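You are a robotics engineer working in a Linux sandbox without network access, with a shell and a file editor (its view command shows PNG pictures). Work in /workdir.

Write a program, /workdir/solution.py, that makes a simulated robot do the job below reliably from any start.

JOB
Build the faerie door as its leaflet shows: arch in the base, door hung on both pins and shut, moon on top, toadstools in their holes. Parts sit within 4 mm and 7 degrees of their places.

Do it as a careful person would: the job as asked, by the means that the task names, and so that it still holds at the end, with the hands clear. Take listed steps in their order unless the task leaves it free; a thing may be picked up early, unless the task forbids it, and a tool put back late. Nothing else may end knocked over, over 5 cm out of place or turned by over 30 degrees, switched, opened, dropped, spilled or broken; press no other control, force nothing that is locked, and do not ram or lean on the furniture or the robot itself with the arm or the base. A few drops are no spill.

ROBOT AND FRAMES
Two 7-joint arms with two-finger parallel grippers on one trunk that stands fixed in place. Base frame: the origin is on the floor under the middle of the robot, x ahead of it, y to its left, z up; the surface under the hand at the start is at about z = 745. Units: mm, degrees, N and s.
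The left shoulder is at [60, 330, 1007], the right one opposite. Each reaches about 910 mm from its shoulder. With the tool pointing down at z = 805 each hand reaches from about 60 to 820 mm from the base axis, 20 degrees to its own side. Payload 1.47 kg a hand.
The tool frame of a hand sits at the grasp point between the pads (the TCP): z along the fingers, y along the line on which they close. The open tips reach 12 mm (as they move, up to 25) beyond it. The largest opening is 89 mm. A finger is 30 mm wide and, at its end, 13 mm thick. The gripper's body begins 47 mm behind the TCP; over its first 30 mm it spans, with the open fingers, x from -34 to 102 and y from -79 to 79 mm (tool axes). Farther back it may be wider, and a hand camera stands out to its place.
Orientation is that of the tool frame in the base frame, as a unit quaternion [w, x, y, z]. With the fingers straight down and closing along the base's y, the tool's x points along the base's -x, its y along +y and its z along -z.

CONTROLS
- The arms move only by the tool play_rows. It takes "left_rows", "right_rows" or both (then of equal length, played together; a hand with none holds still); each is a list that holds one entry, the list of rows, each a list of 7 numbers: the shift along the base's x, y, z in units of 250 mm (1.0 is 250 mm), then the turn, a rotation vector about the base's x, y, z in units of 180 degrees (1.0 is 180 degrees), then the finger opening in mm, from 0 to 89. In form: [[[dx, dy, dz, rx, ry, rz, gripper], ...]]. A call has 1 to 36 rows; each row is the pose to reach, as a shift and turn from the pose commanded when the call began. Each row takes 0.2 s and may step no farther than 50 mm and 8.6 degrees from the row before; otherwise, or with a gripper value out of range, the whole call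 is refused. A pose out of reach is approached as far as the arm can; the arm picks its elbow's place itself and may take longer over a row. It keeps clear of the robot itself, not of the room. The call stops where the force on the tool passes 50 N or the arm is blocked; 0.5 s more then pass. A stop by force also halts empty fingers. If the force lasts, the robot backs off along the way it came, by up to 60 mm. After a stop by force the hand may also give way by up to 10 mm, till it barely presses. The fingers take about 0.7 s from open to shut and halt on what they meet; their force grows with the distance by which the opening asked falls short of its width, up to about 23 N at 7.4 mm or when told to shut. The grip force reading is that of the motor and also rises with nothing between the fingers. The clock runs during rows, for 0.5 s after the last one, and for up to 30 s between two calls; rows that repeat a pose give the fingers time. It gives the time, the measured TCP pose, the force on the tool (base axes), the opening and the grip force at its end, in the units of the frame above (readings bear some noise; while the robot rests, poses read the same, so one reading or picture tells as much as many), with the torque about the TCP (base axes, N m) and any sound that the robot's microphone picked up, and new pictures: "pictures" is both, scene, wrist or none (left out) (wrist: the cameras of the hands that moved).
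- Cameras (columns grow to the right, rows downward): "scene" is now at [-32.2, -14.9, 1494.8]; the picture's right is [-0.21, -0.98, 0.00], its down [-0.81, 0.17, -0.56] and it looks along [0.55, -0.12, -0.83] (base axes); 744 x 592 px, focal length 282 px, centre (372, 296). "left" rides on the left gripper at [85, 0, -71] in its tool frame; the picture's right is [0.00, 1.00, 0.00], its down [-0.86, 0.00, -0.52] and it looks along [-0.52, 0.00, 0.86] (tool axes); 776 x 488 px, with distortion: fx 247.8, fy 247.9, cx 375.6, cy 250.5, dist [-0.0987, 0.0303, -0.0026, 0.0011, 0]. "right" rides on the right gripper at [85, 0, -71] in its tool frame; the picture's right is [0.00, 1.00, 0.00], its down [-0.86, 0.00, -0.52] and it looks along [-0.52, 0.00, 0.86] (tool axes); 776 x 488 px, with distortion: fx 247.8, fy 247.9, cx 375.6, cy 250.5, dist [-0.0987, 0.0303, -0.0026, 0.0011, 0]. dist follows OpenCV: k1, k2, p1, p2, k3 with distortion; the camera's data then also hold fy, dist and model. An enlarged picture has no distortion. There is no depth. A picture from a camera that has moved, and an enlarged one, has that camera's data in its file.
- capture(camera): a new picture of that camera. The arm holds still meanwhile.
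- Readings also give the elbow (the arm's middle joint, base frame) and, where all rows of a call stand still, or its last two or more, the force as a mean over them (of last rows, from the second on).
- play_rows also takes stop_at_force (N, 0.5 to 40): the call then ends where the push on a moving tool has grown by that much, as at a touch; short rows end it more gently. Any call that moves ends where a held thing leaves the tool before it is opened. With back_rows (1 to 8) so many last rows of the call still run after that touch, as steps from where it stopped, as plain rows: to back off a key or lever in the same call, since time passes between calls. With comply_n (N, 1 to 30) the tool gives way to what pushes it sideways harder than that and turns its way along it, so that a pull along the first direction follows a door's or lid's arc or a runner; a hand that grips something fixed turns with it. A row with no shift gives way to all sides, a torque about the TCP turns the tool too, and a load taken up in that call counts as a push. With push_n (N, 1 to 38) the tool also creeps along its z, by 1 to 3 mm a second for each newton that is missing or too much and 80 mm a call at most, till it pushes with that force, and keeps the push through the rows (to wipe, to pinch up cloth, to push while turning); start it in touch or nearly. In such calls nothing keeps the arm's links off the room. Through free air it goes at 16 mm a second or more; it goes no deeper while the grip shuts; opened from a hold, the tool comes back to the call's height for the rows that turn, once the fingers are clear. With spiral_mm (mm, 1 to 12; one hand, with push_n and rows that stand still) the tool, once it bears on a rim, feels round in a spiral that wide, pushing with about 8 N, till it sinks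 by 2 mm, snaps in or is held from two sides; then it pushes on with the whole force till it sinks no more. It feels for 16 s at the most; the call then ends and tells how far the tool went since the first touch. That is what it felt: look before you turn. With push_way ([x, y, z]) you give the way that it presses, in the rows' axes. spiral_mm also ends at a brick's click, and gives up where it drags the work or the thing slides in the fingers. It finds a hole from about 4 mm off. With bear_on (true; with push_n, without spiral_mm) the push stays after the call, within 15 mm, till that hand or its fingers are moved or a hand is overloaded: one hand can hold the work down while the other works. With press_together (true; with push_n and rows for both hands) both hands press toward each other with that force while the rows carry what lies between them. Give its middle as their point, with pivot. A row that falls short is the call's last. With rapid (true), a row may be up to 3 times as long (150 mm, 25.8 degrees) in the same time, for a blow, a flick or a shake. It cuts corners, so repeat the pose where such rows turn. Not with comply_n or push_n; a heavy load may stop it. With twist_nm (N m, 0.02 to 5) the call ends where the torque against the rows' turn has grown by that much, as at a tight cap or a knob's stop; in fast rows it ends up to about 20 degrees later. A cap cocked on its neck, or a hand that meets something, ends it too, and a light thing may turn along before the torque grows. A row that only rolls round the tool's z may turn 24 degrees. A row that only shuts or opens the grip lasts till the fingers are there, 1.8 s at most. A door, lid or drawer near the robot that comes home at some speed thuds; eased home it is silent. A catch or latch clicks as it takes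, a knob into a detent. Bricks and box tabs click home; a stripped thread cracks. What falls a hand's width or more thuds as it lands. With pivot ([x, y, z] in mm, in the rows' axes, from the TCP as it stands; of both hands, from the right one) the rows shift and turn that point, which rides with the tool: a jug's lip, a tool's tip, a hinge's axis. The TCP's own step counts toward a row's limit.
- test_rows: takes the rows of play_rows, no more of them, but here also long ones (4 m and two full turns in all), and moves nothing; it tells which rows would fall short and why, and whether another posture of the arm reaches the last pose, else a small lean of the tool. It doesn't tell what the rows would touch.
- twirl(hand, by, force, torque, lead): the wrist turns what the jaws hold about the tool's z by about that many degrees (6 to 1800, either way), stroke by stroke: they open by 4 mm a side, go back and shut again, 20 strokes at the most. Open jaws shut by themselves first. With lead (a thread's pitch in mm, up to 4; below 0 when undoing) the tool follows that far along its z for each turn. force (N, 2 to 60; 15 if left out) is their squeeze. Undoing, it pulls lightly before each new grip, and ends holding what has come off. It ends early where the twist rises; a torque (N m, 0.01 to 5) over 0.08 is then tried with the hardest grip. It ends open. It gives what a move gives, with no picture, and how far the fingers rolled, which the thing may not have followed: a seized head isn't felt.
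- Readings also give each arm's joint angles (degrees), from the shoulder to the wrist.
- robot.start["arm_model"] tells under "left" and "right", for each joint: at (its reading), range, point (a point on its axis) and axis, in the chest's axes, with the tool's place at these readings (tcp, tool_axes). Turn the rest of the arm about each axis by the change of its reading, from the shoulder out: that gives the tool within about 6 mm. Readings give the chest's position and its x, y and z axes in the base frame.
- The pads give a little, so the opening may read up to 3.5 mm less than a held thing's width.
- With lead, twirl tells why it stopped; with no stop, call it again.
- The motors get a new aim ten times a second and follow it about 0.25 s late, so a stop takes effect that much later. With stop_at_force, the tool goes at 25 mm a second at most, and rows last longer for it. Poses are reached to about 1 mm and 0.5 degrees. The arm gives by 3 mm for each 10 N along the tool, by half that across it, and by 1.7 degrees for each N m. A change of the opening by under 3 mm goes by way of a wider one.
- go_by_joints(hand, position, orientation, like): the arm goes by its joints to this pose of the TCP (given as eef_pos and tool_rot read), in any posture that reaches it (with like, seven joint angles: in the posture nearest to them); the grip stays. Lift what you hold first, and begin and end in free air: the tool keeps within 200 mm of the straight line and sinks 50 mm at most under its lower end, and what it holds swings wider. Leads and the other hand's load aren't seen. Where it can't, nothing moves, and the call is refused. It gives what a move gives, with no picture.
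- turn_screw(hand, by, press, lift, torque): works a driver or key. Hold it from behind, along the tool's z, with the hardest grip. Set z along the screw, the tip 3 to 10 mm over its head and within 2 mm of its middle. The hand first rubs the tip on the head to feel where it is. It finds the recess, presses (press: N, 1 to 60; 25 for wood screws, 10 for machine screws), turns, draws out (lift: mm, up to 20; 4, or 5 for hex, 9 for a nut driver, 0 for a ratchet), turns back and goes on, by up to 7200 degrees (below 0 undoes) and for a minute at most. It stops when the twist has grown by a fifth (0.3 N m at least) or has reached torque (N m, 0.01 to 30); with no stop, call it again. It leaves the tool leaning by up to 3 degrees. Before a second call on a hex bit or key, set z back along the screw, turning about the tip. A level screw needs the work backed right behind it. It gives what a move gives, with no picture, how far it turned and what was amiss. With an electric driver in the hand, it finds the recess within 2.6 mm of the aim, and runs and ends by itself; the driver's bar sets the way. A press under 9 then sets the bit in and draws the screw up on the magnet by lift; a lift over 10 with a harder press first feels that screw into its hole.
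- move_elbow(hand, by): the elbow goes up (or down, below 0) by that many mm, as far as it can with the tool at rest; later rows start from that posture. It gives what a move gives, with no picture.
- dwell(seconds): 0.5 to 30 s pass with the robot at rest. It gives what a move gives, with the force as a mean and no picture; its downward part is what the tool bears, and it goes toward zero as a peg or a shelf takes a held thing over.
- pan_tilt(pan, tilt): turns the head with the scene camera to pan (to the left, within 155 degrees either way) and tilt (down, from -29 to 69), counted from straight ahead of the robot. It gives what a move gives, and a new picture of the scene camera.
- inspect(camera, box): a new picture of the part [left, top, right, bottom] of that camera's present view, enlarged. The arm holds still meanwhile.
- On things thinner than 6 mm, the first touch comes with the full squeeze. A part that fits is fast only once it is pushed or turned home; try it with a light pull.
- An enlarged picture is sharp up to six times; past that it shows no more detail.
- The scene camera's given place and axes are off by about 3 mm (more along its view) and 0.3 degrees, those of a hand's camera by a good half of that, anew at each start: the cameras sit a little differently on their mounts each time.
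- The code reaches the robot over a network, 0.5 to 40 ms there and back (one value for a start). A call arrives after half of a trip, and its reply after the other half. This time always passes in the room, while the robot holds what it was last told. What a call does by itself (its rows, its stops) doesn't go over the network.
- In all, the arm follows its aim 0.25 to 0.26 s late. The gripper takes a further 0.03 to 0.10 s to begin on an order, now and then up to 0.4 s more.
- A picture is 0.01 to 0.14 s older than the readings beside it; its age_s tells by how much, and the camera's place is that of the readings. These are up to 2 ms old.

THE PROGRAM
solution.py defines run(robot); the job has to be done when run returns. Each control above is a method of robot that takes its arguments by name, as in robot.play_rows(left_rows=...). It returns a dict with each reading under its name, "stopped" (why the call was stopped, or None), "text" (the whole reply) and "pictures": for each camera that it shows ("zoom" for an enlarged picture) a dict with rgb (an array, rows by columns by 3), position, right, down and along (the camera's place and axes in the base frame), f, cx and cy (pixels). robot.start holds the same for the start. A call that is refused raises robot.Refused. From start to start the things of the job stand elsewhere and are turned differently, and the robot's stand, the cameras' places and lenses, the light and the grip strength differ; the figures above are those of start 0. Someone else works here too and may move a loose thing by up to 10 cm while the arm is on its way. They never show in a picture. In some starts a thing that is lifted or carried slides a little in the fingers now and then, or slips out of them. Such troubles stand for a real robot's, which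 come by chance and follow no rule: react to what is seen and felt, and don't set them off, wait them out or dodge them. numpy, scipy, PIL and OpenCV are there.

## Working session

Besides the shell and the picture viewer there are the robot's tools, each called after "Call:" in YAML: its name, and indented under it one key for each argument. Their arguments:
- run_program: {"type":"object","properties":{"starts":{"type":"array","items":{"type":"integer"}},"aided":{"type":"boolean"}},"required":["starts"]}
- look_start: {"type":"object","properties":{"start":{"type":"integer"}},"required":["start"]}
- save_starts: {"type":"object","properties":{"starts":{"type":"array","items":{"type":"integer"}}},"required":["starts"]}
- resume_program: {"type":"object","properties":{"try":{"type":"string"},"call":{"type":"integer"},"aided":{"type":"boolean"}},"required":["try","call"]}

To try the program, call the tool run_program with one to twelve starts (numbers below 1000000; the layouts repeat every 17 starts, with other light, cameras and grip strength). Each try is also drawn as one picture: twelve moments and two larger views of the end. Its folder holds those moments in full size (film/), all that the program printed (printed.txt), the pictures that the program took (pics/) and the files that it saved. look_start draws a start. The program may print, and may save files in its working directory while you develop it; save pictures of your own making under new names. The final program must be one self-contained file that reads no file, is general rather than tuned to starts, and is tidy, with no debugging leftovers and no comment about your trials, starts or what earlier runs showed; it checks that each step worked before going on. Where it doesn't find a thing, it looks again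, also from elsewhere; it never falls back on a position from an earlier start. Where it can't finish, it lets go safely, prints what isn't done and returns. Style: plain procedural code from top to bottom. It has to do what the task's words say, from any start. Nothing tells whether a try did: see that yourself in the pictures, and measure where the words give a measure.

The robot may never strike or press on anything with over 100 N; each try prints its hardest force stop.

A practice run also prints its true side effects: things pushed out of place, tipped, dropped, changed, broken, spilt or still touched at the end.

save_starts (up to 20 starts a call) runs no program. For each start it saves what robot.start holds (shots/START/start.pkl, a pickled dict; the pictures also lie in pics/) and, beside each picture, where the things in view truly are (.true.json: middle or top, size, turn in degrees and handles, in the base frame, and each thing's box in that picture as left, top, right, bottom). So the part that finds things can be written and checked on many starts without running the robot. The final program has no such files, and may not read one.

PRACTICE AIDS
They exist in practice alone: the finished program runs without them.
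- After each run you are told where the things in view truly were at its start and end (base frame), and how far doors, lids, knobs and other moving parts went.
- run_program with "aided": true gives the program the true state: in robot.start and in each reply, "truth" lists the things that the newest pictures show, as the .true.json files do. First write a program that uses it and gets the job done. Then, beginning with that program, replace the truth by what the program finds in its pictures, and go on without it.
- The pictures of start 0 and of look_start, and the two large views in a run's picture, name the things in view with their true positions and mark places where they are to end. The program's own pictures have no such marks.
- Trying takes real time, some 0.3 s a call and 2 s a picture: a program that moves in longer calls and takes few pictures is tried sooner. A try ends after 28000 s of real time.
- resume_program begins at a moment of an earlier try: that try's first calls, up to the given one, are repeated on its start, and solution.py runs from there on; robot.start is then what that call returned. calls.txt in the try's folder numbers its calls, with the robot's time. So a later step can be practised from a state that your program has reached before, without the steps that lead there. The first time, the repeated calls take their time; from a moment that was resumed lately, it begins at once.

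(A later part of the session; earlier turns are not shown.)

Call:
run_program:
  starts: [167,168,169,170,171,172,173,174,175,176,177,178]

```text
start 167: the program ran to its end; ended at 89 s after 31 calls; force stops 0; side effects: none; picture: runs/052_start167/film.png
truly, at the start (base frame, mm): mossy base middle [544.0, -176.0, 768.0], turned -7.0 degrees; stone arch middle [480.0, 90.0, 835.0], turned -90.0 degrees; teal faerie door middle [372.0, 98.0, 810.0], turned -90.0 degrees; gold moon topper middle [251.0, -76.0, 763.0], turned 58.0 degrees; red toadstool middle [503.0, -50.0, 792.0], turned -34.0 degrees; purple toadstool middle [390.0, 16.0, 783.0], turned 121.0 degrees; faerie door project board middle [417.0, -40.0, 755.0], turned -90.0 degrees; purple t-shirt middle [431.0, -538.0, 783.0]; laundry tray middle [427.0, -530.0, 772.0], turned -90.0 degrees; folded green t-shirt middle [407.0, 405.0, 776.0], turned -89.0 degrees; folded green t-shirt middle [417.0, 410.0, 755.0], turned -91.0 degrees; door leaflet middle [732.0, 179.0, 878.0], turned -86.0 degrees
truly, at the end (base frame, mm): mossy base middle [544.0, -176.0, 768.0], turned -7.0 degrees; stone arch middle [480.0, 90.0, 835.0], turned -90.0 degrees; teal faerie door middle [372.0, 98.0, 810.0], turned -90.0 degrees; gold moon topper middle [251.0, -76.0, 763.0], turned 58.0 degrees; red toadstool middle [503.0, -50.0, 792.0], turned -34.0 degrees; purple toadstool middle [390.0, 16.0, 783.0], turned 121.0 degrees; faerie door project board middle [417.0, -40.0, 755.0], turned -90.0 degrees; door leaflet middle [732.0, 179.0, 878.0], turned -86.0 degrees; purple t-shirt middle [431.0, -538.0, 783.0]
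the left arm did not get there (None)
Not done: arch, door, moon, red, purple
calls 31 pics 8 clock 88.6 real 68

start 168: the program ran to its end; ended at 532 s after 243 calls; force stops 0; side effects: none; picture: runs/052_start168/film.png
truly, at the start (base frame, mm): mossy base middle [489.0, -66.0, 768.0], turned -154.0 degrees; stone arch middle [488.0, 109.0, 835.0], turned -91.0 degrees; teal faerie door middle [380.0, 118.0, 810.0], turned -91.0 degrees; gold moon topper middle [262.0, 51.0, 763.0], turned 141.0 degrees; red toadstool middle [604.0, 148.0, 762.0], turned 98.0 degrees; purple toadstool middle [234.0, -173.0, 774.0], turned -16.0 degrees; faerie door project board middle [422.0, -20.0, 755.0], turned -91.0 degrees; purple t-shirt middle [431.0, -488.0, 783.0]; laundry tray middle [427.0, -480.0, 772.0], turned -90.0 degrees; folded green t-shirt middle [407.0, 455.0, 776.0], turned -89.0 degrees
truly, at the end (base frame, mm): mossy base middle [489.0, -66.0, 768.0], turned -154.0 degrees; stone arch middle [500.0, -89.0, 848.0], turned -154.0 degrees; teal faerie door middle [502.0, -76.0, 842.0], turned -154.0 degrees; gold moon topper middle [503.0, -94.0, 938.0], turned -155.0 degrees; red toadstool middle [416.0, -72.0, 805.0], turned 110.0 degrees; purple toadstool middle [543.0, -8.0, 796.0], turned -15.0 degrees; folded green t-shirt middle [407.0, 455.0, 776.0], turned -89.0 degrees; folded green t-shirt middle [417.0, 460.0, 755.0], turned -91.0 degrees; purple t-shirt middle [431.0, -488.0, 783.0]; laundry tray middle [427.0, -480.0, 772.0], turned -90.0 degrees
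The faerie door is built.
calls 243 pics 99 clock 532.0 real 513

start 169: the program ran to its end; ended at 862 s after 363 calls; force stops 0; side effects: toadstool purple on the floor; picture: runs/052_start169/film.png
truly, at the start (base frame, mm): mossy base middle [511.0, -66.0, 768.0], turned -172.0 degrees; stone arch middle [478.0, 102.0, 835.0], turned -90.0 degrees; teal faerie door middle [370.0, 111.0, 810.0], turned -90.0 degrees; gold moon topper middle [345.0, -332.0, 763.0], turned -19.0 degrees; red toadstool middle [302.0, -32.0, 792.0], turned 170.0 degrees; purple toadstool middle [236.0, -282.0, 774.0], turned 96.0 degrees; faerie door project board middle [414.0, -27.0, 755.0], turned -90.0 degrees; folded green t-shirt middle [407.0, 405.0, 776.0], turned -89.0 degrees; folded green t-shirt middle [417.0, 410.0, 755.0], turned -91.0 degrees; purple t-shirt middle [431.0, -538.0, 783.0]
truly, at the end (base frame, mm): mossy base middle [511.0, -66.0, 768.0], turned -172.0 degrees; stone arch middle [513.0, -91.0, 848.0], turned -172.0 degrees; teal faerie door middle [519.0, -79.0, 842.0], turned -171.0 degrees; gold moon topper middle [514.0, -97.0, 938.0], turned 8.0 degrees; red toadstool middle [439.0, -49.0, 805.0], turned 171.0 degrees; purple toadstool middle [111.0, -153.0, 58.0], turned 68.0 degrees; folded green t-shirt middle [407.0, 405.0, 776.0], turned -89.0 degrees; folded green t-shirt middle [417.0, 410.0, 755.0], turned -91.0 degrees; purple t-shirt middle [431.0, -538.0, 783.0]
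purple: the purple left the fingers
The purple is not to be found.
Not done: purple
calls 363 pics 139 clock 861.6 real 793

start 170: the program ran to its end; ended at 594 s after 244 calls; force stops 0; side effects: none; picture: runs/052_start170/film.png
truly, at the start (base frame, mm): mossy base middle [449.0, -344.0, 768.0], turned -12.0 degrees; stone arch middle [502.0, -11.0, 835.0], turned -98.0 degrees; teal faerie door middle [396.0, 12.0, 810.0], turned -98.0 degrees; gold moon topper middle [492.0, -106.0, 772.0], turned -176.0 degrees; red toadstool middle [359.0, -208.0, 792.0], turned 141.0 degrees; purple toadstool middle [344.0, -21.0, 783.0], turned -62.0 degrees; faerie door project board middle [421.0, -131.0, 755.0], turned -98.0 degrees; door leaflet middle [715.0, 87.0, 878.0], turned -90.0 degrees; purple t-shirt middle [431.0, -588.0, 783.0]; laundry tray middle [427.0, -580.0, 772.0], turned -90.0 degrees
truly, at the end (base frame, mm): mossy base middle [449.0, -344.0, 768.0], turned -12.0 degrees; stone arch middle [454.0, -320.0, 848.0], turned -11.0 degrees; teal faerie door middle [444.0, -328.0, 842.0], turned -11.0 degrees; gold moon topper middle [455.0, -314.0, 938.0], turned 169.0 degrees; red toadstool middle [510.0, -384.0, 805.0], turned 140.0 degrees; purple toadstool middle [371.0, -357.0, 796.0], turned -61.0 degrees; folded green t-shirt middle [407.0, 355.0, 776.0], turned -89.0 degrees; folded green t-shirt middle [417.0, 360.0, 755.0], turned -91.0 degrees; half moon middle [372.0, 553.0, 751.0], turned -65.0 degrees
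The faerie door is built.
calls 244 pics 102 clock 593.7 real 578

start 171: the program ran to its end; ended at 541 s after 256 calls; force stops 0; side effects: none; picture: runs/052_start171/film.png
truly, at the start (base frame, mm): mossy base middle [437.0, -92.0, 768.0], turned -81.0 degrees; stone arch middle [490.0, 109.0, 835.0], turned -90.0 degrees; teal faerie door middle [382.0, 118.0, 810.0], turned -90.0 degrees; gold moon topper middle [247.0, -91.0, 763.0], turned 95.0 degrees; red toadstool middle [327.0, 129.0, 792.0], turned -171.0 degrees; purple toadstool middle [435.0, -266.0, 774.0], turned -134.0 degrees; faerie door project board middle [426.0, -20.0, 755.0], turned -90.0 degrees; door leaflet middle [727.0, 261.0, 878.0], turned -84.0 degrees; folded green t-shirt middle [407.0, 455.0, 776.0], turned -89.0 degrees; purple t-shirt middle [431.0, -488.0, 783.0]; laundry tray middle [427.0, -480.0, 772.0], turned -90.0 degrees; folded green t-shirt middle [417.0, 460.0, 755.0], turned -91.0 degrees
truly, at the end (base frame, mm): mossy base middle [437.0, -92.0, 768.0], turned -81.0 degrees; stone arch middle [462.0, -89.0, 848.0], turned -80.0 degrees; teal faerie door middle [450.0, -83.0, 842.0], turned -80.0 degrees; gold moon topper middle [468.0, -88.0, 938.0], turned 99.0 degrees; red toadstool middle [422.0, -164.0, 805.0], turned -83.0 degrees; purple toadstool middle [397.0, -25.0, 796.0], turned -136.0 degrees; folded green t-shirt middle [407.0, 455.0, 776.0], turned -89.0 degrees; folded green t-shirt middle [417.0, 460.0, 755.0], turned -91.0 degrees; purple t-shirt middle [431.0, -488.0, 783.0]; laundry tray middle [427.0, -480.0, 772.0], turned -90.0 degrees
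The faerie door is built.
calls 256 pics 106 clock 541.3 real 544

start 172: the program ran to its end; ended at 525 s after 254 calls; force stops 0; side effects: none; picture: runs/052_start172/film.png
truly, at the start (base frame, mm): mossy base middle [494.0, -282.0, 768.0], turned -96.0 degrees; stone arch middle [539.0, -56.0, 835.0], turned -96.0 degrees; teal faerie door middle [432.0, -36.0, 810.0], turned -96.0 degrees; gold moon topper middle [594.0, -32.0, 772.0], turned 75.0 degrees; red toadstool middle [315.0, -289.0, 792.0], turned 171.0 degrees; purple toadstool middle [614.0, -152.0, 774.0], turned -153.0 degrees; purple t-shirt middle [481.0, -638.0, 783.0]; laundry tray middle [477.0, -630.0, 772.0], turned -90.0 degrees; faerie door project board middle [461.0, -178.0, 755.0], turned -96.0 degrees
truly, at the end (base frame, mm): mossy base middle [494.0, -282.0, 768.0], turned -96.0 degrees; stone arch middle [518.0, -285.0, 848.0], turned -97.0 degrees; teal faerie door middle [509.0, -276.0, 842.0], turned -96.0 degrees; gold moon topper middle [525.0, -286.0, 938.0], turned 83.0 degrees; red toadstool middle [460.0, -348.0, 805.0], turned 95.0 degrees; purple toadstool middle [473.0, -206.0, 796.0], turned -152.0 degrees; folded green t-shirt middle [457.0, 305.0, 776.0], turned -89.0 degrees; folded green t-shirt middle [467.0, 309.0, 755.0], turned -91.0 degrees; half moon middle [422.0, 503.0, 751.0], turned -65.0 degrees; sign letter a middle [337.0, 497.0, 751.0], turned -70.0 degrees
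The faerie door is built.
calls 254 pics 105 clock 524.5 real 515

start 173: the program ran to its end; ended at 500 s after 255 calls; force stops 0; side effects: none; picture: runs/052_start173/film.png
truly, at the start (base frame, mm): mossy base middle [504.0, -144.0, 768.0], turned 127.0 degrees; stone arch middle [486.0, 98.0, 835.0], turned -90.0 degrees; teal faerie door middle [378.0, 105.0, 810.0], turned -90.0 degrees; gold moon topper middle [235.0, -71.0, 763.0], turned 49.0 degrees; red toadstool middle [326.0, -48.0, 792.0], turned 18.0 degrees; purple toadstool middle [311.0, 36.0, 783.0], turned 171.0 degrees; faerie door project board middle [424.0, -32.0, 755.0], turned -90.0 degrees; door leaflet middle [737.0, 160.0, 878.0], turned -90.0 degrees; folded green t-shirt middle [407.0, 405.0, 776.0], turned -89.0 degrees; folded green t-shirt middle [417.0, 410.0, 755.0], turned -91.0 degrees; purple t-shirt middle [431.0, -538.0, 783.0]; laundry tray middle [427.0, -530.0, 772.0], turned -90.0 degrees
truly, at the end (base frame, mm): mossy base middle [504.0, -144.0, 768.0], turned 127.0 degrees; stone arch middle [484.0, -159.0, 848.0], turned 127.0 degrees; teal faerie door middle [497.0, -159.0, 842.0], turned 127.0 degrees; gold moon topper middle [479.0, -163.0, 938.0], turned 127.0 degrees; red toadstool middle [485.0, -73.0, 805.0], turned 20.0 degrees; purple toadstool middle [572.0, -186.0, 796.0], turned 173.0 degrees; folded green t-shirt middle [407.0, 405.0, 776.0], turned -89.0 degrees; folded green t-shirt middle [417.0, 410.0, 755.0], turned -91.0 degrees; purple t-shirt middle [431.0, -538.0, 783.0]
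The faerie door is built.
calls 255 pics 107 clock 500.0 real 511

start 174: the program ran to its end; ended at 1196 s after 493 calls; force stops 0; side effects: none; picture: runs/052_start174/film.png
truly, at the start (base frame, mm): mossy base middle [560.0, -49.0, 768.0], turned -9.0 degrees; stone arch middle [531.0, 184.0, 835.0], turned -90.0 degrees; teal faerie door middle [423.0, 192.0, 810.0], turned -90.0 degrees; gold moon topper middle [463.0, 115.0, 772.0], turned -39.0 degrees; red toadstool middle [462.0, -211.0, 783.0], turned -55.0 degrees; purple toadstool middle [292.0, -29.0, 774.0], turned -140.0 degrees; faerie door project board middle [468.0, 54.0, 755.0], turned -90.0 degrees; purple t-shirt middle [481.0, -438.0, 783.0]; laundry tray middle [477.0, -430.0, 772.0], turned -90.0 degrees; door leaflet middle [762.0, 295.0, 878.0], turned -92.0 degrees
truly, at the end (base frame, mm): mossy base middle [560.0, -49.0, 768.0], turned -8.0 degrees; stone arch middle [564.0, -24.0, 848.0], turned -9.0 degrees; teal faerie door middle [423.0, 192.0, 810.0], turned -90.0 degrees; gold moon topper middle [369.0, 54.0, 772.0], turned 0.0 degrees; red toadstool middle [462.0, -211.0, 783.0], turned -55.0 degrees; purple toadstool middle [292.0, -29.0, 774.0], turned -140.0 degrees; folded green t-shirt middle [457.0, 505.0, 776.0], turned -89.0 degrees; purple t-shirt middle [481.0, -438.0, 783.0]; folded green t-shirt middle [467.0, 510.0, 755.0], turned -91.0 degrees; laundry tray middle [477.0, -430.0, 772.0], turned -90.0 degrees
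Not done: door, moon, red, purple
calls 493 pics 192 clock 1195.9 real 1127

start 175: the program ran to its end; ended at 617 s after 252 calls; force stops 0; side effects: none; picture: runs/052_start175/film.png
truly, at the start (base frame, mm): mossy base middle [509.0, -199.0, 768.0], turned -44.0 degrees; stone arch middle [489.0, 83.0, 835.0], turned -90.0 degrees; teal faerie door middle [380.0, 91.0, 810.0], turned -90.0 degrees; gold moon topper middle [338.0, -303.0, 752.0], turned -138.0 degrees; red toadstool middle [261.0, 58.0, 783.0], turned -77.0 degrees; purple toadstool middle [442.0, -33.0, 783.0], turned -170.0 degrees; faerie door project board middle [424.0, -47.0, 755.0], turned -90.0 degrees; purple t-shirt middle [431.0, -538.0, 783.0]; laundry tray middle [427.0, -530.0, 772.0], turned -90.0 degrees; door leaflet middle [693.0, 227.0, 878.0], turned -88.0 degrees; folded green t-shirt middle [407.0, 405.0, 776.0], turned -89.0 degrees
truly, at the end (base frame, mm): mossy base middle [509.0, -199.0, 768.0], turned -44.0 degrees; stone arch middle [527.0, -182.0, 848.0], turned -44.0 degrees; teal faerie door middle [514.0, -184.0, 842.0], turned -44.0 degrees; gold moon topper middle [531.0, -177.0, 938.0], turned -44.0 degrees; red toadstool middle [539.0, -266.0, 805.0], turned -77.0 degrees; purple toadstool middle [436.0, -168.0, 796.0], turned 112.0 degrees; folded green t-shirt middle [407.0, 405.0, 776.0], turned -89.0 degrees; folded green t-shirt middle [417.0, 410.0, 755.0], turned -91.0 degrees; purple t-shirt middle [431.0, -538.0, 783.0]
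purple: the purple is not where it was
The faerie door is built.
calls 252 pics 107 clock 617.0 real 586

start 176: the program ran to its end; ended at 694 s after 322 calls; force stops 0; side effects: none; picture: runs/052_start176/film.png
truly, at the start (base frame, mm): mossy base middle [626.0, -206.0, 768.0], turned -68.0 degrees; stone arch middle [580.0, 40.0, 835.0], turned -90.0 degrees; teal faerie door middle [472.0, 48.0, 810.0], turned -90.0 degrees; gold moon topper middle [341.0, -272.0, 760.0], turned -156.0 degrees; red toadstool middle [379.0, -313.0, 766.0], turned -175.0 degrees; purple toadstool middle [338.0, -204.0, 774.0], turned 13.0 degrees; faerie door project board middle [517.0, -90.0, 755.0], turned -90.0 degrees; purple t-shirt middle [531.0, -588.0, 783.0]; laundry tray middle [527.0, -580.0, 772.0], turned -90.0 degrees; door leaflet middle [823.0, 140.0, 878.0], turned -90.0 degrees; folded green t-shirt middle [507.0, 356.0, 776.0], turned -89.0 degrees
truly, at the end (base frame, mm): mossy base middle [626.0, -206.0, 768.0], turned -68.0 degrees; stone arch middle [649.0, -197.0, 848.0], turned -67.0 degrees; teal faerie door middle [636.0, -194.0, 842.0], turned -67.0 degrees; gold moon topper middle [655.0, -194.0, 938.0], turned -67.0 degrees; red toadstool middle [627.0, -280.0, 805.0], turned 167.0 degrees; purple toadstool middle [571.0, -149.0, 796.0], turned 14.0 degrees; folded green t-shirt middle [507.0, 356.0, 776.0], turned -89.0 degrees; folded green t-shirt middle [517.0, 360.0, 755.0], turned -91.0 degrees; sign letter a middle [387.0, 547.0, 751.0], turned -70.0 degrees
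The faerie door is built.
calls 322 pics 127 clock 694.3 real 649

start 177: the program ran to its end; ended at 649 s after 258 calls; force stops 0; side effects: toadstool red on the floor; picture: runs/052_start177/film.png
truly, at the start (base frame, mm): mossy base middle [614.0, -78.0, 768.0], turned 91.0 degrees; stone arch middle [580.0, 140.0, 835.0], turned -90.0 degrees; teal faerie door middle [472.0, 148.0, 810.0], turned -90.0 degrees; gold moon topper middle [346.0, 112.0, 763.0], turned -75.0 degrees; red toadstool middle [479.0, 57.0, 792.0], turned 71.0 degrees; purple toadstool middle [378.0, -123.0, 783.0], turned -103.0 degrees; faerie door project board middle [517.0, 10.0, 755.0], turned -90.0 degrees; purple t-shirt middle [531.0, -488.0, 783.0]; folded green t-shirt middle [507.0, 456.0, 776.0], turned -89.0 degrees; laundry tray middle [527.0, -480.0, 772.0], turned -90.0 degrees; folded green t-shirt middle [517.0, 460.0, 755.0], turned -91.0 degrees
truly, at the end (base frame, mm): mossy base middle [614.0, -78.0, 768.0], turned 91.0 degrees; stone arch middle [590.0, -78.0, 848.0], turned 91.0 degrees; teal faerie door middle [600.0, -85.0, 842.0], turned 92.0 degrees; gold moon topper middle [583.0, -78.0, 938.0], turned -89.0 degrees; red toadstool middle [245.0, 384.0, 17.0], turned -141.0 degrees; purple toadstool middle [378.0, -123.0, 783.0], turned -103.0 degrees; folded green t-shirt middle [507.0, 456.0, 776.0], turned -89.0 degrees; folded green t-shirt middle [517.0, 460.0, 755.0], turned -91.0 degrees; purple t-shirt middle [531.0, -488.0, 783.0]
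red: the red left the fingers
The red is not to be found.
Not done: red, purple
calls 258 pics 98 clock 649.4 real 617

start 178: the program ran to its end; ended at 570 s after 268 calls; force stops 0; side effects: none; picture: runs/052_start178/film.png
truly, at the start (base frame, mm): mossy base middle [490.0, -262.0, 768.0], turned -97.0 degrees; stone arch middle [521.0, 8.0, 835.0], turned -90.0 degrees; teal faerie door middle [413.0, 15.0, 810.0], turned -90.0 degrees; gold moon topper middle [633.0, -166.0, 763.0], turned 58.0 degrees; red toadstool middle [638.0, -81.0, 783.0], turned 9.0 degrees; purple toadstool middle [372.0, -399.0, 774.0], turned -138.0 degrees; faerie door project board middle [459.0, -123.0, 755.0], turned -90.0 degrees; purple t-shirt middle [481.0, -638.0, 783.0]; folded green t-shirt middle [457.0, 305.0, 776.0], turned -89.0 degrees; laundry tray middle [477.0, -630.0, 772.0], turned -90.0 degrees; folded green t-shirt middle [467.0, 309.0, 755.0], turned -91.0 degrees
truly, at the end (base frame, mm): mossy base middle [490.0, -262.0, 768.0], turned -97.0 degrees; stone arch middle [514.0, -265.0, 848.0], turned -97.0 degrees; teal faerie door middle [505.0, -256.0, 842.0], turned -97.0 degrees; gold moon topper middle [521.0, -266.0, 938.0], turned 82.0 degrees; red toadstool middle [454.0, -326.0, 805.0], turned 7.0 degrees; purple toadstool middle [471.0, -185.0, 796.0], turned -138.0 degrees; folded green t-shirt middle [457.0, 305.0, 776.0], turned -89.0 degrees; folded green t-shirt middle [467.0, 309.0, 755.0], turned -91.0 degrees; half moon middle [422.0, 503.0, 751.0], turned -65.0 degrees; sign letter a middle [337.0, 497.0, 751.0], turned -70.0 degrees
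The faerie door is built.
calls 268 pics 118 clock 569.5 real 583
```

```bash
cd /workdir; cut -c1-250 runs/052_start167/log.txt; tail -12 runs/052_start167/calls.txt | cut -c1-300; cat dev/src/40_arms.py
```

```text
  1    1s  play r 6 <479.3,-258.7,1090.2 yaw180.0 z(0.000,0.000,-1.00)> e [ 0.4 -1.3 -1.7] 0.2 F [ 0.  -0.5 -0.2] w 88.6 q [  92  -32  -62  106  -28   90 -146]   
  5   10s  search_flat board -> [<420.5,-37.0,745.0 yaw-89.9 z(0.000,-0.000,1.00)>,0.36] (0.1s)
  5   10s  search_flat base -> [<543.5,-174.8,754.0 yaw-6.7 z(0.000,0.000,1.00)>,0.73] (0.1s)
  5   10s  search_flat leaflet -> [<727.9,181.3,745.0 yaw-86.4 z(0.000,0.000,1.00)>,0.40] (0.1s)
  5   10s  calibration_views right 
  7   13s   play r 9 <525.0,-198.0,1002.4 yaw-120.0 z(0.000,0.000,-1.00)> e [-2.3 -1.8  0.1] 0.2 F [-0.2 -0.1  0.2] w 88.6 q [ 15   1   0 110   0  69 136]   
 10   21s   play r 39 <622.6,-174.5,987.8 yaw-0.0 z(-0.259,0.000,-0.97)> e [-0.6 -0.4  0.5] 0.3 F [-0.5  0.2  0.1] w 88.6 q [10 39  7 57  0 99 16]   
 12   26s   play r 32 <538.8,-147.1,1002.4 yaw90.0 z(0.000,0.000,-1.00)> e [-0.7 -0.4  0.3] 0.1 F [0.1 0.  0.4] w 88.6 q [  2   7  20 103  -3  70 -67]   
 14   31s   play r 24 <381.6,-83.6,996.6 yaw150.0 z(0.433,-0.250,-0.87)> e [0.9 0.5 0.7] 0.2 F [ 0.1 -1.   0.7] w 88.6 q [ 18 -21  31 136 -22  58 -91]   
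 15   32s   measure base [#2] <544.8,-176.9,754.3 yaw-6.9 z(-0.000,0.000,1.00)> sure 0.82 moved [0. 0.] 
 15   32s   measure base [#3] <544.8,-176.9,754.3 yaw-6.9 z(-0.000,0.000,1.00)> sure 0.83 moved [0. 0.] 
 15   32s   measure base [#4] <544.8,-176.9,754.3 yaw-6.9 z(-0.000,0.000,1.00)> sure 0.74 moved [0. 0.] 
 15   32s   measure base [#5] <544.8,-176.9,754.3 yaw-6.9 z(-0.000,0.000,1.00)> sure 0.68 moved [0. 0.] 
 15   32s  calibration_views -> [[#2,#3,#4,#5],<544.8,-176.9,754.3 yaw-6.9 z(-0.000,0.000,1.00)>]
 15   32s  calibration_views left 
 16   34s   play r 7 <369.5,-75.7,1083.3 yaw149.9 z(0.434,-0.246,-0.87)> e [-0.9 -0.7 -1.5] 0.1 F [-0.3 -0.3 -0.7] w 88.6 q [ 20 -24  29 125 -18  71 -97]   
 19   42s   play l 28 <540.7,-148.7,1002.9 yaw90.0 z(0.000,0.000,-1.00)> e [-0.2 -1.1 -1.4] 0.3 F [-0.1  0.   0.4] w 88.8 q [ 42  56   9  27  -8  97 137]   
 22   53s   play l 66 <358.1,-175.9,996.8 yaw180.0 z(0.500,0.000,-0.87)> e [-0.7 -0.3 -1.2] 0.3 F [ 0.2 -0.7 -0.5] w 88.8 q [ 32  18  42 100 -46  64 -88]   
 25   61s   play l 39 <512.3,-175.9,1002.9 yaw180.0 z(0.000,0.000,-1.00)> e [ 0.4  2.  -0.6] 0.1 F [-0.1 -0.2  0. ] w 88.8 q [  43   58   21   25  -18   99 -128]   
 28   65s   play l 46 <631.6,-19.1,996.8 yaw60.0 z(-0.250,-0.433,-0.87)> e [-60.5 -78.2   3.1] 55.7 F [ 0.9  0.2 -0.8] w 88.8 q [  -3   83  115   69  -86  100 -175]   
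 28   65s   !! calibration_views the left arm did not get there (None)
 28   65s  recover 
 29   66s   play l 7 <570.8,-88.4,1088.5 yaw116.4 z(0.011,-0.297,-0.95)> e [  0.   -6.4 -80.4] 0.3 F [-0.2 -0.2 -0.1] w 88.8 q [  -1   85  121   68  -91  104 -176]   
 30   67s   play l 6 <563.1,-88.4,1098.1 yaw116.6 z(0.009,-0.293,-0.96)> e [ -0.3   0.8 -42. ] 0.6 F [-0.3  0.5  1.1] w 88.8 q [   0   79  121   64  -87  107 -175]   
 31   68s   play l 6 <539.8,-68.4,1096.1 yaw117.1 z(0.005,-0.295,-0.96)> e [ 0.1 -0.  -1.4] 0.0 F [ 0.1  0.3 -0.4] w 88.8 q [  -3   76  124   66  -84  110 -173]   
20 55.3 s inspect
21 63.6 s play_rows
22 70.1 s play_rows
23 70.1 s inspect
24 79.0 s play_rows
25 80.3 s play_rows
26 80.3 s inspect
27 81.5 s play_rows
28 84.1 s play_rows
29 85.1 s play_rows
30 86.8 s play_rows
31 88.6 s play_rows


# ---------------------------------------------------------------- arms

HANDS = ('left', 'right')
DOWN = np.diag([-1.0, 1, -1])
# An idle hand waits here, out of the way and with its camera on the work.
PARKED = dict(left=pose((390, 400, 1170), turn(Z, -75) @ DOWN @ turn(Y, -38)),
              right=pose((370, -330, 1170), turn(Z, 55) @ DOWN @ turn(Y, -36)))
FREE_AIR = 340  # the height over the table from which a swing, which may sink on its way, meets nothing
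LOWEST_JOINTS = np.array([-170, -110, -1, 21, -165, 14, -167])
HIGHEST_JOINTS = np.array([170, 110, 1, 163, 165, 160, 167])
# How near a hand may come to each thing.
MARGINS = dict(table=0.7, board=0.7, base=1, arch=1, door=2, moon=3, red=3, purple=3, leaflet=6, tray=7,
               clutter=0, wall=0, bounds=0, unknown=0)

STATE = {}  # the robot, and its newest readings
GRIP = {}   # the opening last asked of each hand
HELD = {}   # for a hand that holds a part: its name, and its pose in the tool frame
WORLD = {}  # the pose of each thing and zone


class Setback(Exception):
    """A step did not go as planned."""


def command(control, **arguments):
    try:
        reply = getattr(STATE['robot'], control)(**arguments)
    except STATE['robot'].Refused as refusal:
        raise Setback(f'{control} was refused: {refusal}')
    STATE.update(reply)
    return reply


def tool(hand):
    w, x, y, z = STATE[hand + '_tool_rot']
    return pose(STATE[hand + '_eef_pos'], Rotation.from_quat([x, y, z, w]).as_matrix())


def joints(hand):
    return np.array(STATE[hand + '_joint angles'], float)


def other_hand(hand):
    return HANDS[hand == 'left']


def forward(hand, q):
    """The tool's pose, and a point on and the direction of each joint's axis."""
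    model = STATE['arm_model'][hand]
    R, p = np.array(STATE['chest axes'], float).T, np.array(STATE['chest position'], float)
    points, axes = [], []
    for point, axis, change in zip(np.array(model['point']), np.array(model['axis']), q - model['at']):
        points.append(R @ point + p)
        axes.append(R @ axis)
        R = R @ turn(axis, change)
        p = points[-1] - R @ point
    return pose(R @ model['tcp'] + p, R @ np.array(model['tool_axes']).T), np.array(points), np.array(axes)


def shoulder(hand):
    return STATE['chest position'] + np.array(STATE['arm_model'][hand]['point'][0]) @ STATE['chest axes']


def solve(hand, T, q):
    """Joint angles near q that bring the tool to T with the elbow upright, or None."""
    free = np.array([1, 1, 0, 1, 1, 1, 1])
    q = q * free + (q[2], 0, 0, 0, 0, 0, 0)
    for _ in range(20):
        now, points, axes = forward(hand, q)
        error = np.r_[(T[:3, 3] - now[:3, 3]) / 300, cv2.Rodrigues(T[:3, :3] @ now[:3, :3].T)[0].ravel()]
        if np.linalg.norm(error) < 0.003:
            return q
        J = np.r_[np.cross(axes, now[:3, 3] - points).T / 300, axes.T] * free
        step = J.T @ np.linalg.solve(J @ J.T + 0.002 * np.eye(6), error)
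        q = q + np.degrees(step) * min(1, 0.5 / abs(step).max())
    return None


def posture(hand, T, near=None):
    """Like solve, but within the joints' ranges, or at least no farther out of them than near."""
    if near is None:
        _, points, axes = forward(hand, np.zeros(7))
        x, y, _ = apply(T, (0, 0, -250)) - points[0]
        near = np.array([np.degrees(np.arctan2(y, x)) * axes[0, 2], 0, 0, 105, 0, 75, 0])
        now, _, axes = forward(hand, near)
        twist = now[:3, :3].T @ T[:3, :3]
        spin = np.degrees(np.arctan2(twist[1, 0] - twist[0, 1], twist[0, 0] + twist[1, 1])) * (axes[6] @ now[:3, 2])
        q = solve(hand, T, near + (0, 0, 0, 0, 0, 0, spin))
        q = q if q is None else (q + 180) % 360 - 180
    else:
        q = solve(hand, T, near)
    lowest, highest = np.minimum(LOWEST_JOINTS, near - 1), np.maximum(HIGHEST_JOINTS, near + 1)
    return q if q is not None and (q > lowest).all() and (q < highest).all() else None


def arm_balls(hand, q):
    """Centres and radii of balls that cover the forearm and wrist (eight), the foot and upper arm (three), the hand."""
    T, points, _ = forward(hand, q)
    forearm = [points[3] + share * (points[5] - points[3]) for share in np.linspace(0, 1, 6)]
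    upper = [points[1] - 130 * Z, points[1], (points[1] + points[3]) / 2]
    wrist, gripper = apply(T, [(0, 0, -265), (0, 0, -200)]), apply(T, [(0, 0, -90), (75, 0, -90), (0, 0, -10)])
    radii = np.array([80, 75, 70, 65, 65, 65, 60, 55, 65, 80, 75, 95, 45, 65])
    return np.array([*forearm, *wrist, *upper, *gripper]), radii


@lru_cache(maxsize=None)
def parked_balls(hand):
    return arm_balls(hand, posture(hand, PARKED[hand]))


def arms_gap(balls, radii, theirs, their_radii):
    """The room between two arms. The robot lets no wrist come close to the other shoulder."""
    gap = np.linalg.norm(balls[:, None] - theirs, axis=2) - radii[:, None] - their_radii
    gap[4:8, 8:11] -= 40
    return gap.min()


def room(hand, T, q, opening, load=None, ignore=(), extra=0):
    """How many mm the arm, the hand and its load have to spare, up to 25. Loose parts get an extra margin."""
    fingers, (balls, radii) = hand_shape(round(opening)), arm_balls(hand, q)
    spare = arms_gap(balls, radii, *parked_balls(other_hand(hand)))
    own = apply(T, fingers['points'])
    carried = apply(T @ load[1], SHAPES[load[0]]['points']) if load else np.zeros((0, 3))
    for name, place in WORLD.items():
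        shape = SHAPES[name]
        if name in ignore or spare < 0:
            continue
        gap = min(least_gap(shape, place, carried), (gaps(shape, apply(inverse(place), balls[:8])) - radii[:8]).min())
        if shape['radius'] < 100:
            gap = min(gap, least_gap(fingers, T, apply(place, shape['points'])))
        else:
            gap = min(gap, least_gap(shape, place, own))
        spare = min(spare, gap - MARGINS[name] - extra * (name in ('moon', 'red', 'purple')))
    return min(spare, 25.0)


def line(A, B, step=25.0, degrees=7.0):
    distance, turned = apart(A, B)
    count = int(max(distance / step, turned / degrees)) + 1
    return [between(A, B, (i + 1) / count) for i in range(count)]


def route(hand, start, q0, end, q1, opening, load=None, enough=6):
    """A low path with enough room to spare between two poses: up, across and down. None if there is none."""
    first, last = (dict(T=T, q=q, spare=room(hand, T, q, opening, load), cost=0) for T, q in ((start, q0), (end, q1)))

    def walk(poses, q, wanted):
        for T in poses:
            before, q = q, posture(hand, T, q)
            if q is None or abs(q - before).max() > 30:
                return None
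            spare = room(hand, T, q, opening, load)
            if spare < wanted(T):
                return None
        return dict(T=T, q=q, spare=spare)

    def tops(foot):
        found = [foot]
        for inward in (0, 0.5):
            way, top = Z + inward * unit((shoulder(hand) - foot['T'][:3, 3]) * (1, 1, 0)), foot
            for rise in (30, 65, 110, 160, 220, 290):
                poses = line(top['T'], shifted(foot['T'], rise * way))
                top = walk(poses, top['q'], lambda T: min(foot['spare'] - 1.5, enough))
                if top is None or top['T'][2, 3] > 1200:
                    break
                found.append(dict(top, cost=rise * (1 + inward)))
        return found

    def across(a, b):
        def wanted(T):
            return min([16] + [top['spare'] - 1.5 + 0.15 * np.linalg.norm((T - top['T'])[:3, 3]) for top in (a, b)])
        count = int(max(apart(a['T'], b['T'])[0] / 25, abs(b['q'] - a['q']).sum() / 7)) + 1
        qs = np.linspace(a['q'], b['q'], count + 1)[1:]
        points = np.linspace(a['T'][:3, 3], b['T'][:3, 3], count + 1)[1:]
        poses = [pose(p, forward(hand, q)[0][:3, :3]) for p, q in zip(points[:-1], qs)] + [b['T']]
        likely = all(walk([poses[i]], qs[i], wanted) for i in {count // 2, count // 4, 3 * count // 4})
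        return poses if likely and walk(poses, a['q'], wanted) else None

    direct = min(first['spare'], last['spare']) > 6 and across(first, last)
    if direct:
        return direct
    pairs = product(tops(first), tops(last))
    for a, b in sorted(pairs, key=lambda pair: sum(top['cost'] - 12 * min(top['spare'], 16) for top in pair)):
        poses = across(a, b)
        if poses:
            return line(start, a['T'], 18) + [a['T']] + poses + [b['T']] + line(b['T'], end, 14)
    return None


def play(hand, poses, opening=None, **options):
    """Moves through the poses. Gives why it stopped early, or None."""
    GRIP[hand] = GRIP[hand] if opening is None else float(opening)
    for first in range(0, len(poses), 36):
        start = tool(hand)
        rows, last = [], start
        for T in poses[first:first + 36]:
            last = line(last, T, 48, 8.4)[0]
            rows.append([*((last[:3, 3] - start[:3, 3]) / 250).tolist(),
                         *(turn_vector(last[:3, :3] @ start[:3, :3].T) / 180).tolist(), GRIP[hand]])
        reply = command('play_rows', **{hand + '_rows': [rows]}, **options)
        empty = 'left the tool' in str(reply['stopped']) or reply[hand + '_grip_width'] < 2
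        if hand in HELD and GRIP[hand] == 0 and empty:
            raise Setback(f'the {HELD.pop(hand)[0]} left the fingers')
        if reply['stopped']:
            return reply['stopped']
    return None


def follow(hand, poses, opening=None):
    stopped = play(hand, poses + 3 * poses[-1:], opening)
    distance, turned = apart(tool(hand), poses[-1])
    if stopped or distance > 8 or turned > 4:
        raise Setback(f'the {hand} arm did not get there ({stopped})')


def settle(hand, T, **options):
    """A short straight move, corrected till the tool reads T as nearly as the joints allow."""
    for _ in range(3):
        stopped = play(hand, line(tool(hand), T, 4 if options else 12, 3), **options)
        distance, turned = apart(tool(hand), T)
        if stopped or (distance < 0.8 and turned < 0.5):
            return stopped
    return None


def feel(hand, T, step, force):
    """Goes straight to T in short steps, but no farther than a touch. Gives whether it touched."""
    return bool(play(hand, line(tool(hand), T, step, 2), stop_at_force=force))


def carry(hand, poses):
    """Follows a path by touch, as a load may slide in the fingers and meet something; then it backs off a little."""
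    path = [tool(hand)] + poses
    if play(hand, poses, stop_at_force=3):
        passed = path[:max(1, np.argmin([sum(apart(tool(hand), T)) for T in path]))]
        back = next((T for T in passed[::-1] if sum(apart(tool(hand), T)) > 15), path[0])
        follow(hand, line(tool(hand), back, 6, 3))
    else:
        follow(hand, poses[-1:])


def swing(hand, T):
    """Goes to T by the joints, with the elbow upright. For free air only."""
    x, y, z, w = Rotation.from_matrix(T[:3, :3]).as_quat().tolist()
    like = posture(hand, T)
    command('go_by_joints', hand=hand, position=T[:3, 3].tolist(), orientation=[w, x, y, z],
            like=(joints(hand) if like is None else like).tolist())


def parked(hand):
    return max(apart(tool(hand), PARKED[hand])) < 10


def way_to(hand, T, opening):
    """How the hand and its load get to T: the pose to swing out to if it is parked, and the path on; or None."""
    q1, load, start = posture(hand, T), HELD.get(hand), tool(hand)
    if q1 is None:
        return None
    if parked(hand):
        ready = posture(hand, pose((440, 110 if hand == 'left' else -110, WORLD['table'][2, 3] + FREE_AIR), DOWN))
        q0 = np.r_[ready[:6], q1[6]]
        start = forward(hand, q0)[0]
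    else:
        q0 = solve(hand, start, joints(hand))
    ends, width = (start, joints(hand) if q0 is None else q0, T, q1), STATE[hand + '_grip_width'] if load else opening
    poses = route(hand, *ends, width, load) or (load and route(hand, *ends, width, load, enough=0))
    return poses and (start, poses)


def travel(hand, T, opening=89):
    """Takes the hand and its load to T, with the other arm out of the way. Gives whether there was a clear path."""
    way = way_to(hand, T, opening)
    if way:
        park(other_hand(hand))
        if parked(hand):
            swing(hand, way[0])
        if hand in HELD:
            carry(hand, way[1])
        else:
            follow(hand, way[1], opening)
        sag = forward(hand, posture(hand, T))[1][3, 2] - forward(hand, joints(hand))[1][3, 2]
        if sag > 35 and apart(tool(hand), T)[0] < 10:
            command('move_elbow', hand=hand, by=float(sag))
    return bool(way)


def go_up(hand):
    """Draws the hand back and takes it up into free air.

    It goes aside, best towards its shoulder, only where it would not reach or would meet the other arm.
    """
    height, theirs = WORLD['table'][2, 3] + FREE_AIR, arm_balls(other_hand(hand), joints(other_hand(hand)))
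    inward = unit((shoulder(hand) - tool(hand)[:3, 3]) * (1, 1, 0))
    asides = [0 * X] + [mm * turn(Z, bearing) @ inward for mm in (10, 20, 40) for bearing in (0, 45, -45, 90, -90)]

    def strain(step):
        q = solve(hand, step, joints(hand))
        if q is None:
            return np.linalg.norm(step[:3, 3] - shoulder(hand))
        return max(0, 40 - q[3], -arms_gap(*arm_balls(hand, q), *theirs))

    for first in (-30 * tool(hand)[:3, 2], 10 * (Z + inward), 30 * inward):  # a row out of reach ends the call
        if tool(hand)[2, 3] < height - 15:
            path = line(tool(hand), shifted(tool(hand), first), 8)
            while path[-1][2, 3] < height - 5:
                path.append(min((shifted(path[-1], 20 * Z + aside) for aside in asides), key=strain))
            play(hand, path)


def park(hand):
    if not parked(hand):
        go_up(hand)
        swing(hand, PARKED[hand])
```

```bash
cd /workdir; awk '/fit_part purple/{f=1} f' runs/052_start169/log.txt | cut -c1-230 | head -60
```

```text
238  485s  fit_part purple 
238  485s   locate purple 
239  491s    play r 33 <256.4,-269.5,918.4 yaw30.0 z(-0.224,-0.129,-0.97)> e [-0.2  0.9 -2.1] 0.2 F [ 0.  -0.3 -0.6] w 88.7 q [-18 -48  34 157  18  80 -32]   
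241  495s    play r 20 <263.1,-329.3,908.0 yaw-60.0 z(-0.250,0.433,-0.87)> e [ 0.2 -0.1  2.4] 0.3 F [-0.3  0.7  0.1] w 88.7 q [-52 -36  28 154  29  88  19]   
242  495s    measure purple [#98,#99] <236.5,-281.4,744.5 yaw129.8 z(-0.005,0.000,1.00)> sure 0.77 moved [1.  0.8] 
242  495s    measure purple [#98,#99] <234.7,-281.4,841.2 yaw129.7 z(0.033,0.001,-1.00)> sure 0.54 moved [2.  2.3] 
242  495s   locate -> True
242  498s    plan_move purple -> [left,grasp(0, 0, 0)c0<0.0,0.0,56.0 yaw90.0 z(0.000,0.000,-1.00)>,goal(base<-73.9,-28.0,13.0 yaw0.0 z(0.000,0.000,1.00)>)] (3.0s)
242  498s   next_move purple -> [purple,left,grasp(0, 0, 0)c0<0.0,0.0,56.0 yaw90.0 z(0.000,0.000,-1.00)>,goal(base<-73.9,-28.0,13.0 yaw0.0 z(0.000,0.000,1.00)>)] (3.0s)
242  498s   take left purple grasp(0, 0, 0)c0<0.0,0.0,56.0 yaw90.0 z(0.000,0.000,-1.00)> 
243  501s    play r 12 <270.9,-342.5,1096.3 yaw-60.2 z(-0.252,0.436,-0.86)> e [ 0.1 -2.4 -0.5] 0.2 F [0.4 0.3 0.5] w 88.7 q [-53 -36  18 125  23 117  25]   
246  507s    play l 24 <236.0,-281.3,847.8 yaw-80.2 z(0.005,-0.000,-1.00)> e [-0.2 -1.2  0.6] 0.3 F [ 0.2 -0.3  0.8] w 50.0 q [ 60  41  20  81 -15  60   2]   
247  508s    measure purple [#100] <235.5,-281.5,744.5 yaw-170.2 z(-0.005,0.000,1.00)> sure 0.72 moved [0.9 0. ] 
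248  509s    play l 1 <235.1,-281.4,837.8 yaw-80.2 z(0.005,-0.000,-1.00)> e [ 0.8  0.3 -0.1] 0.3 F [ 0.8 -0.1  1.1] w 50.0 q [ 60  42  19  81 -15  60   2]   
249  509s    play l 1 <235.1,-281.4,837.8 yaw-80.2 z(0.005,-0.000,-1.00)> e [-0.4  0.3 -0.6] 0.3 F [ 0.3 -0.3  0.1] w 50.0 q [ 60  42  19  81 -15  60   2]   
250  511s    play l 10 <235.3,-281.5,800.5 yaw-80.2 z(0.005,-0.000,-1.00)> e [-0.3  0.6  0.5] 0.3 F [0.3 0.2 0.6] w 50.0 q [ 60  44  19  84 -16  55   3] 4  
251  511s    play l 1 <235.3,-281.5,800.5 yaw-80.2 z(0.005,-0.000,-1.00)> e [-0.4 -0.1  0.3] 0.3 F [0.2 0.4 0.5] w 50.0 q [ 60  44  19  83 -16  55   3] 4  
252  512s    play l 6 <234.9,-281.6,800.8 yaw-80.2 z(0.006,-0.005,-1.00)> e [ 0.1  0.1 -0.1] 0.6 F [-0.5 -0.2  0. ] w 35.5 q [ 60  44  19  83 -16  56   3]   
253  515s    play l 11 <235.0,-281.5,825.7 yaw-80.5 z(0.005,0.003,-1.00)> e [ 0.4 -0.8  0. ] 0.0 F [ 0.   0.1 -0.7] w 35.5 q [ 60  43  19  82 -16  58   2]   
253  515s   put left goal(base<-73.9,-28.0,13.0 yaw0.0 z(0.000,0.000,1.00)>) 
256  518s    hold purple #101 [0.47, 0.51] shift [-0.5  0.3 -0.8] turn [-0.1  0.1  0. ] [0.44, 0.28, 0.45] 
257  524s    HEARD heard: thud
257  524s    !! put the purple left the fingers
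257  524s   recover 
258  527s    play l 13 <279.5,-178.6,1099.0 yaw-80.5 z(0.005,0.003,-1.00)> e [-0.9 -0.5 -0.9] 0.0 F [ 1.1  0.4 -0.4] w 0.0 q [49 18 23 74 -7 90 -9]   
258  527s   locate purple 
258  527s    survey 
259  533s     play l 36 <455.8,95.2,1013.5 yaw-0.0 z(0.000,0.000,-1.00)> e [1.1 0.  0.7] 0.3 F [ 0.4  0.  -0.4] w 88.8 q [ 26  -3   5 112   0  71  30]   
261  539s     play l 24 <412.0,-42.6,994.5 yaw90.0 z(-0.000,-0.259,-0.97)> e [0.6 0.8 0.3] 0.5 F [-0.4  0.4  0. ] w 88.8 q [ 30   0  13 116  13  55 126]   
264  549s     play l 49 <415.7,-130.0,994.5 yaw-90.0 z(0.000,0.259,-0.97)> e [ 1.4  0.5 -1.2] 0.3 F [-0.3 -0.4 -0.8] w 88.8 q [ 39  38  29  62 -24  98 -26]   
265  550s     measure base [#104,#105,#106] <509.9,-65.3,753.9 yaw-171.8 z(-0.000,0.000,1.00)> sure 0.54 moved [0.3 0. ] 
265  550s     measure board [#104,#105,#106] <414.2,-26.6,745.0 yaw-90.3 z(-0.000,-0.000,1.00)> sure 0.30 moved [0.3 0.1] 
266  552s     play l 7 <404.9,-121.4,1082.3 yaw-90.2 z(-0.004,0.257,-0.97)> e [ 1.  -0.7 -0.3] 0.0 F [0.6 0.3 0.2] w 88.8 q [ 45  40  27  42 -24 114 -29]   
269  556s     align base [ 1.  -0.7 -0.6] [-0.04, -0.06, -0.08] 0.68
269  556s     measure leaflet [#107] <744.2,172.9,745.0 yaw-89.8 z(-0.000,0.000,1.00)> sure 0.41 moved [0.8 0.1] 
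269  556s     measure door [#104,#105,#106,#107] <512.6,-85.4,784.9 yaw-171.0 z(-0.020,-0.003,1.00)> sure 0.51 moved [0.9 0.4] 
269  557s     measure red [#104,#105,#106,#107] <437.4,-49.4,766.4 yaw-171.6 z(0.019,0.012,1.00)> sure 0.64 moved [1.4 1.2] 
269  559s     search purple -> [<673.3,48.5,786.1 yaw-167.0 z(-0.360,0.915,0.18)>,0.22] (2.5s)
269  559s     measure moon [#104,#105,#106,#107] <513.1,-97.3,920.9 yaw-172.1 z(-0.004,-0.013,1.00)> sure 0.45 moved [1.3 1.6] 
269  559s     measure arch [#104,#105,#106,#107] <513.7,-96.8,767.9 yaw-172.1 z(-0.003,-0.004,1.00)> sure 0.56 moved [0.7 0.6] 
271  566s    play l 19 <653.2,121.7,920.1 yaw90.0 z(-0.000,-0.259,-0.97)> e [ 0.2  0.2 -0.9] 0.2 F [1.1 0.9 0.3] w 88.8 q [18 30 -5 85 19 62 95]   
273  572s    play l 29 <650.3,98.5,923.0 yaw-30.0 z(0.000,0.000,-1.00)> e [-0.   1.   0.3] 0.3 F [ 0.5  0.3 -0.5] w 88.8 q [14 35 10 76 -6 70 -5]   
274  573s    measure purple [#108,#109] <670.0,48.1,787.3 yaw-175.4 z(-0.203,0.965,0.16)> sure 0.03 moved [3.5 9.5] 
274  573s    measure purple [#108,#109] <642.2,134.3,818.5 yaw-177.2 z(0.373,-0.799,-0.47)> sure 0.04 moved [15.7 18. ] 
274  574s    search purple -> [<697.4,93.3,792.3 yaw-39.8 z(0.639,0.769,-0.01)>,0.02] (0.5s)
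274  574s    survey 
275  577s     play l 11 <631.8,106.7,1093.3 yaw-30.1 z(-0.004,0.001,-1.00)> e [ 1.  -0.2 -2.6] 0.0 F [ 1.   0.7 -0.5] w 88.8 q [16 35 10 48 -6 97 -6]   
276  582s     play l 25 <450.9,74.3,1013.5 yaw-30.0 z(0.000,0.000,-1.00)> e [-0.6 -0.3  3.2] 0.3 F [-0.6  0.4  0.3] w 88.8 q [ 18  -2  15 111   0  71   3]   
278  586s     play l 24 <464.0,-56.0,994.5 yaw60.0 z(-0.129,-0.224,-0.97)> e [-0.9 -0.9 -0.4] 0.3 F [0.  0.4 0.2] w 88.8 q [25 15 15 96 12 68 96]   
280  593s     play l 36 <363.6,-117.1,994.5 yaw-120.0 z(0.129,0.224,-0.97)> e [0.9 1.1 0.2] 0.2 F [-0.5  0.   0.1] w 88.8 q [ 32  23  37  87 -25  85 -48]   
281  594s     measure base [#110,#111,#112] <509.8,-65.5,753.9 yaw-171.7 z(-0.000,0.000,1.00)> sure 0.55 moved [0.3 0.1] 
281  594s     measure board [#110,#111,#112] <413.8,-26.9,745.0 yaw-90.5 z(-0.000,-0.000,1.00)> sure 0.41 moved [0.5 0.1] 
282  596s     play l 7 <360.6,-122.6,1083.7 yaw-120.0 z(0.129,0.221,-0.97)> e [-0.3  0.6 -0.1] 0.3 F [ 0.4 -0.4 -0.7] w 88.8 q [ 36  25  37  69 -26 100 -50]   
285  600s     align base [ 1.2 -0.7 -0.1] [-0.07, -0.07, -0.1] 0.68
285  600s     measure leaflet [#113] <743.3,173.1,745.0 yaw-89.7 z(-0.000,0.000,1.00)> sure 0.40 moved [0.9 0.1] 
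285  600s     measure door [#110,#111,#112,#113] <512.5,-86.1,784.5 yaw-171.4 z(-0.013,-0.005,1.00)> sure 0.49 moved [1.2 0.7] 
285  600s     measure red [#110,#111,#112,#113] <437.5,-49.8,766.5 yaw-171.5 z(0.017,0.016,1.00)> sure 0.68 moved [0.3 0.2] 
285  600s     measure purple [#110,#111,#112,#113] <673.8,48.0,786.3 yaw-163.9 z(-0.399,0.902,0.16)> sure 0.11 moved [0.8 2.6] 
285  603s     search purple -> [<668.7,46.1,788.0 yaw-14.2 z(0.069,0.985,0.16)>,0.25] (2.6s)
285  603s     measure moon [#110,#111,#112,#113] <513.9,-98.7,920.1 yaw-172.4 z(0.006,0.016,1.00)> sure 0.51 moved [2.3 2.1] 
```

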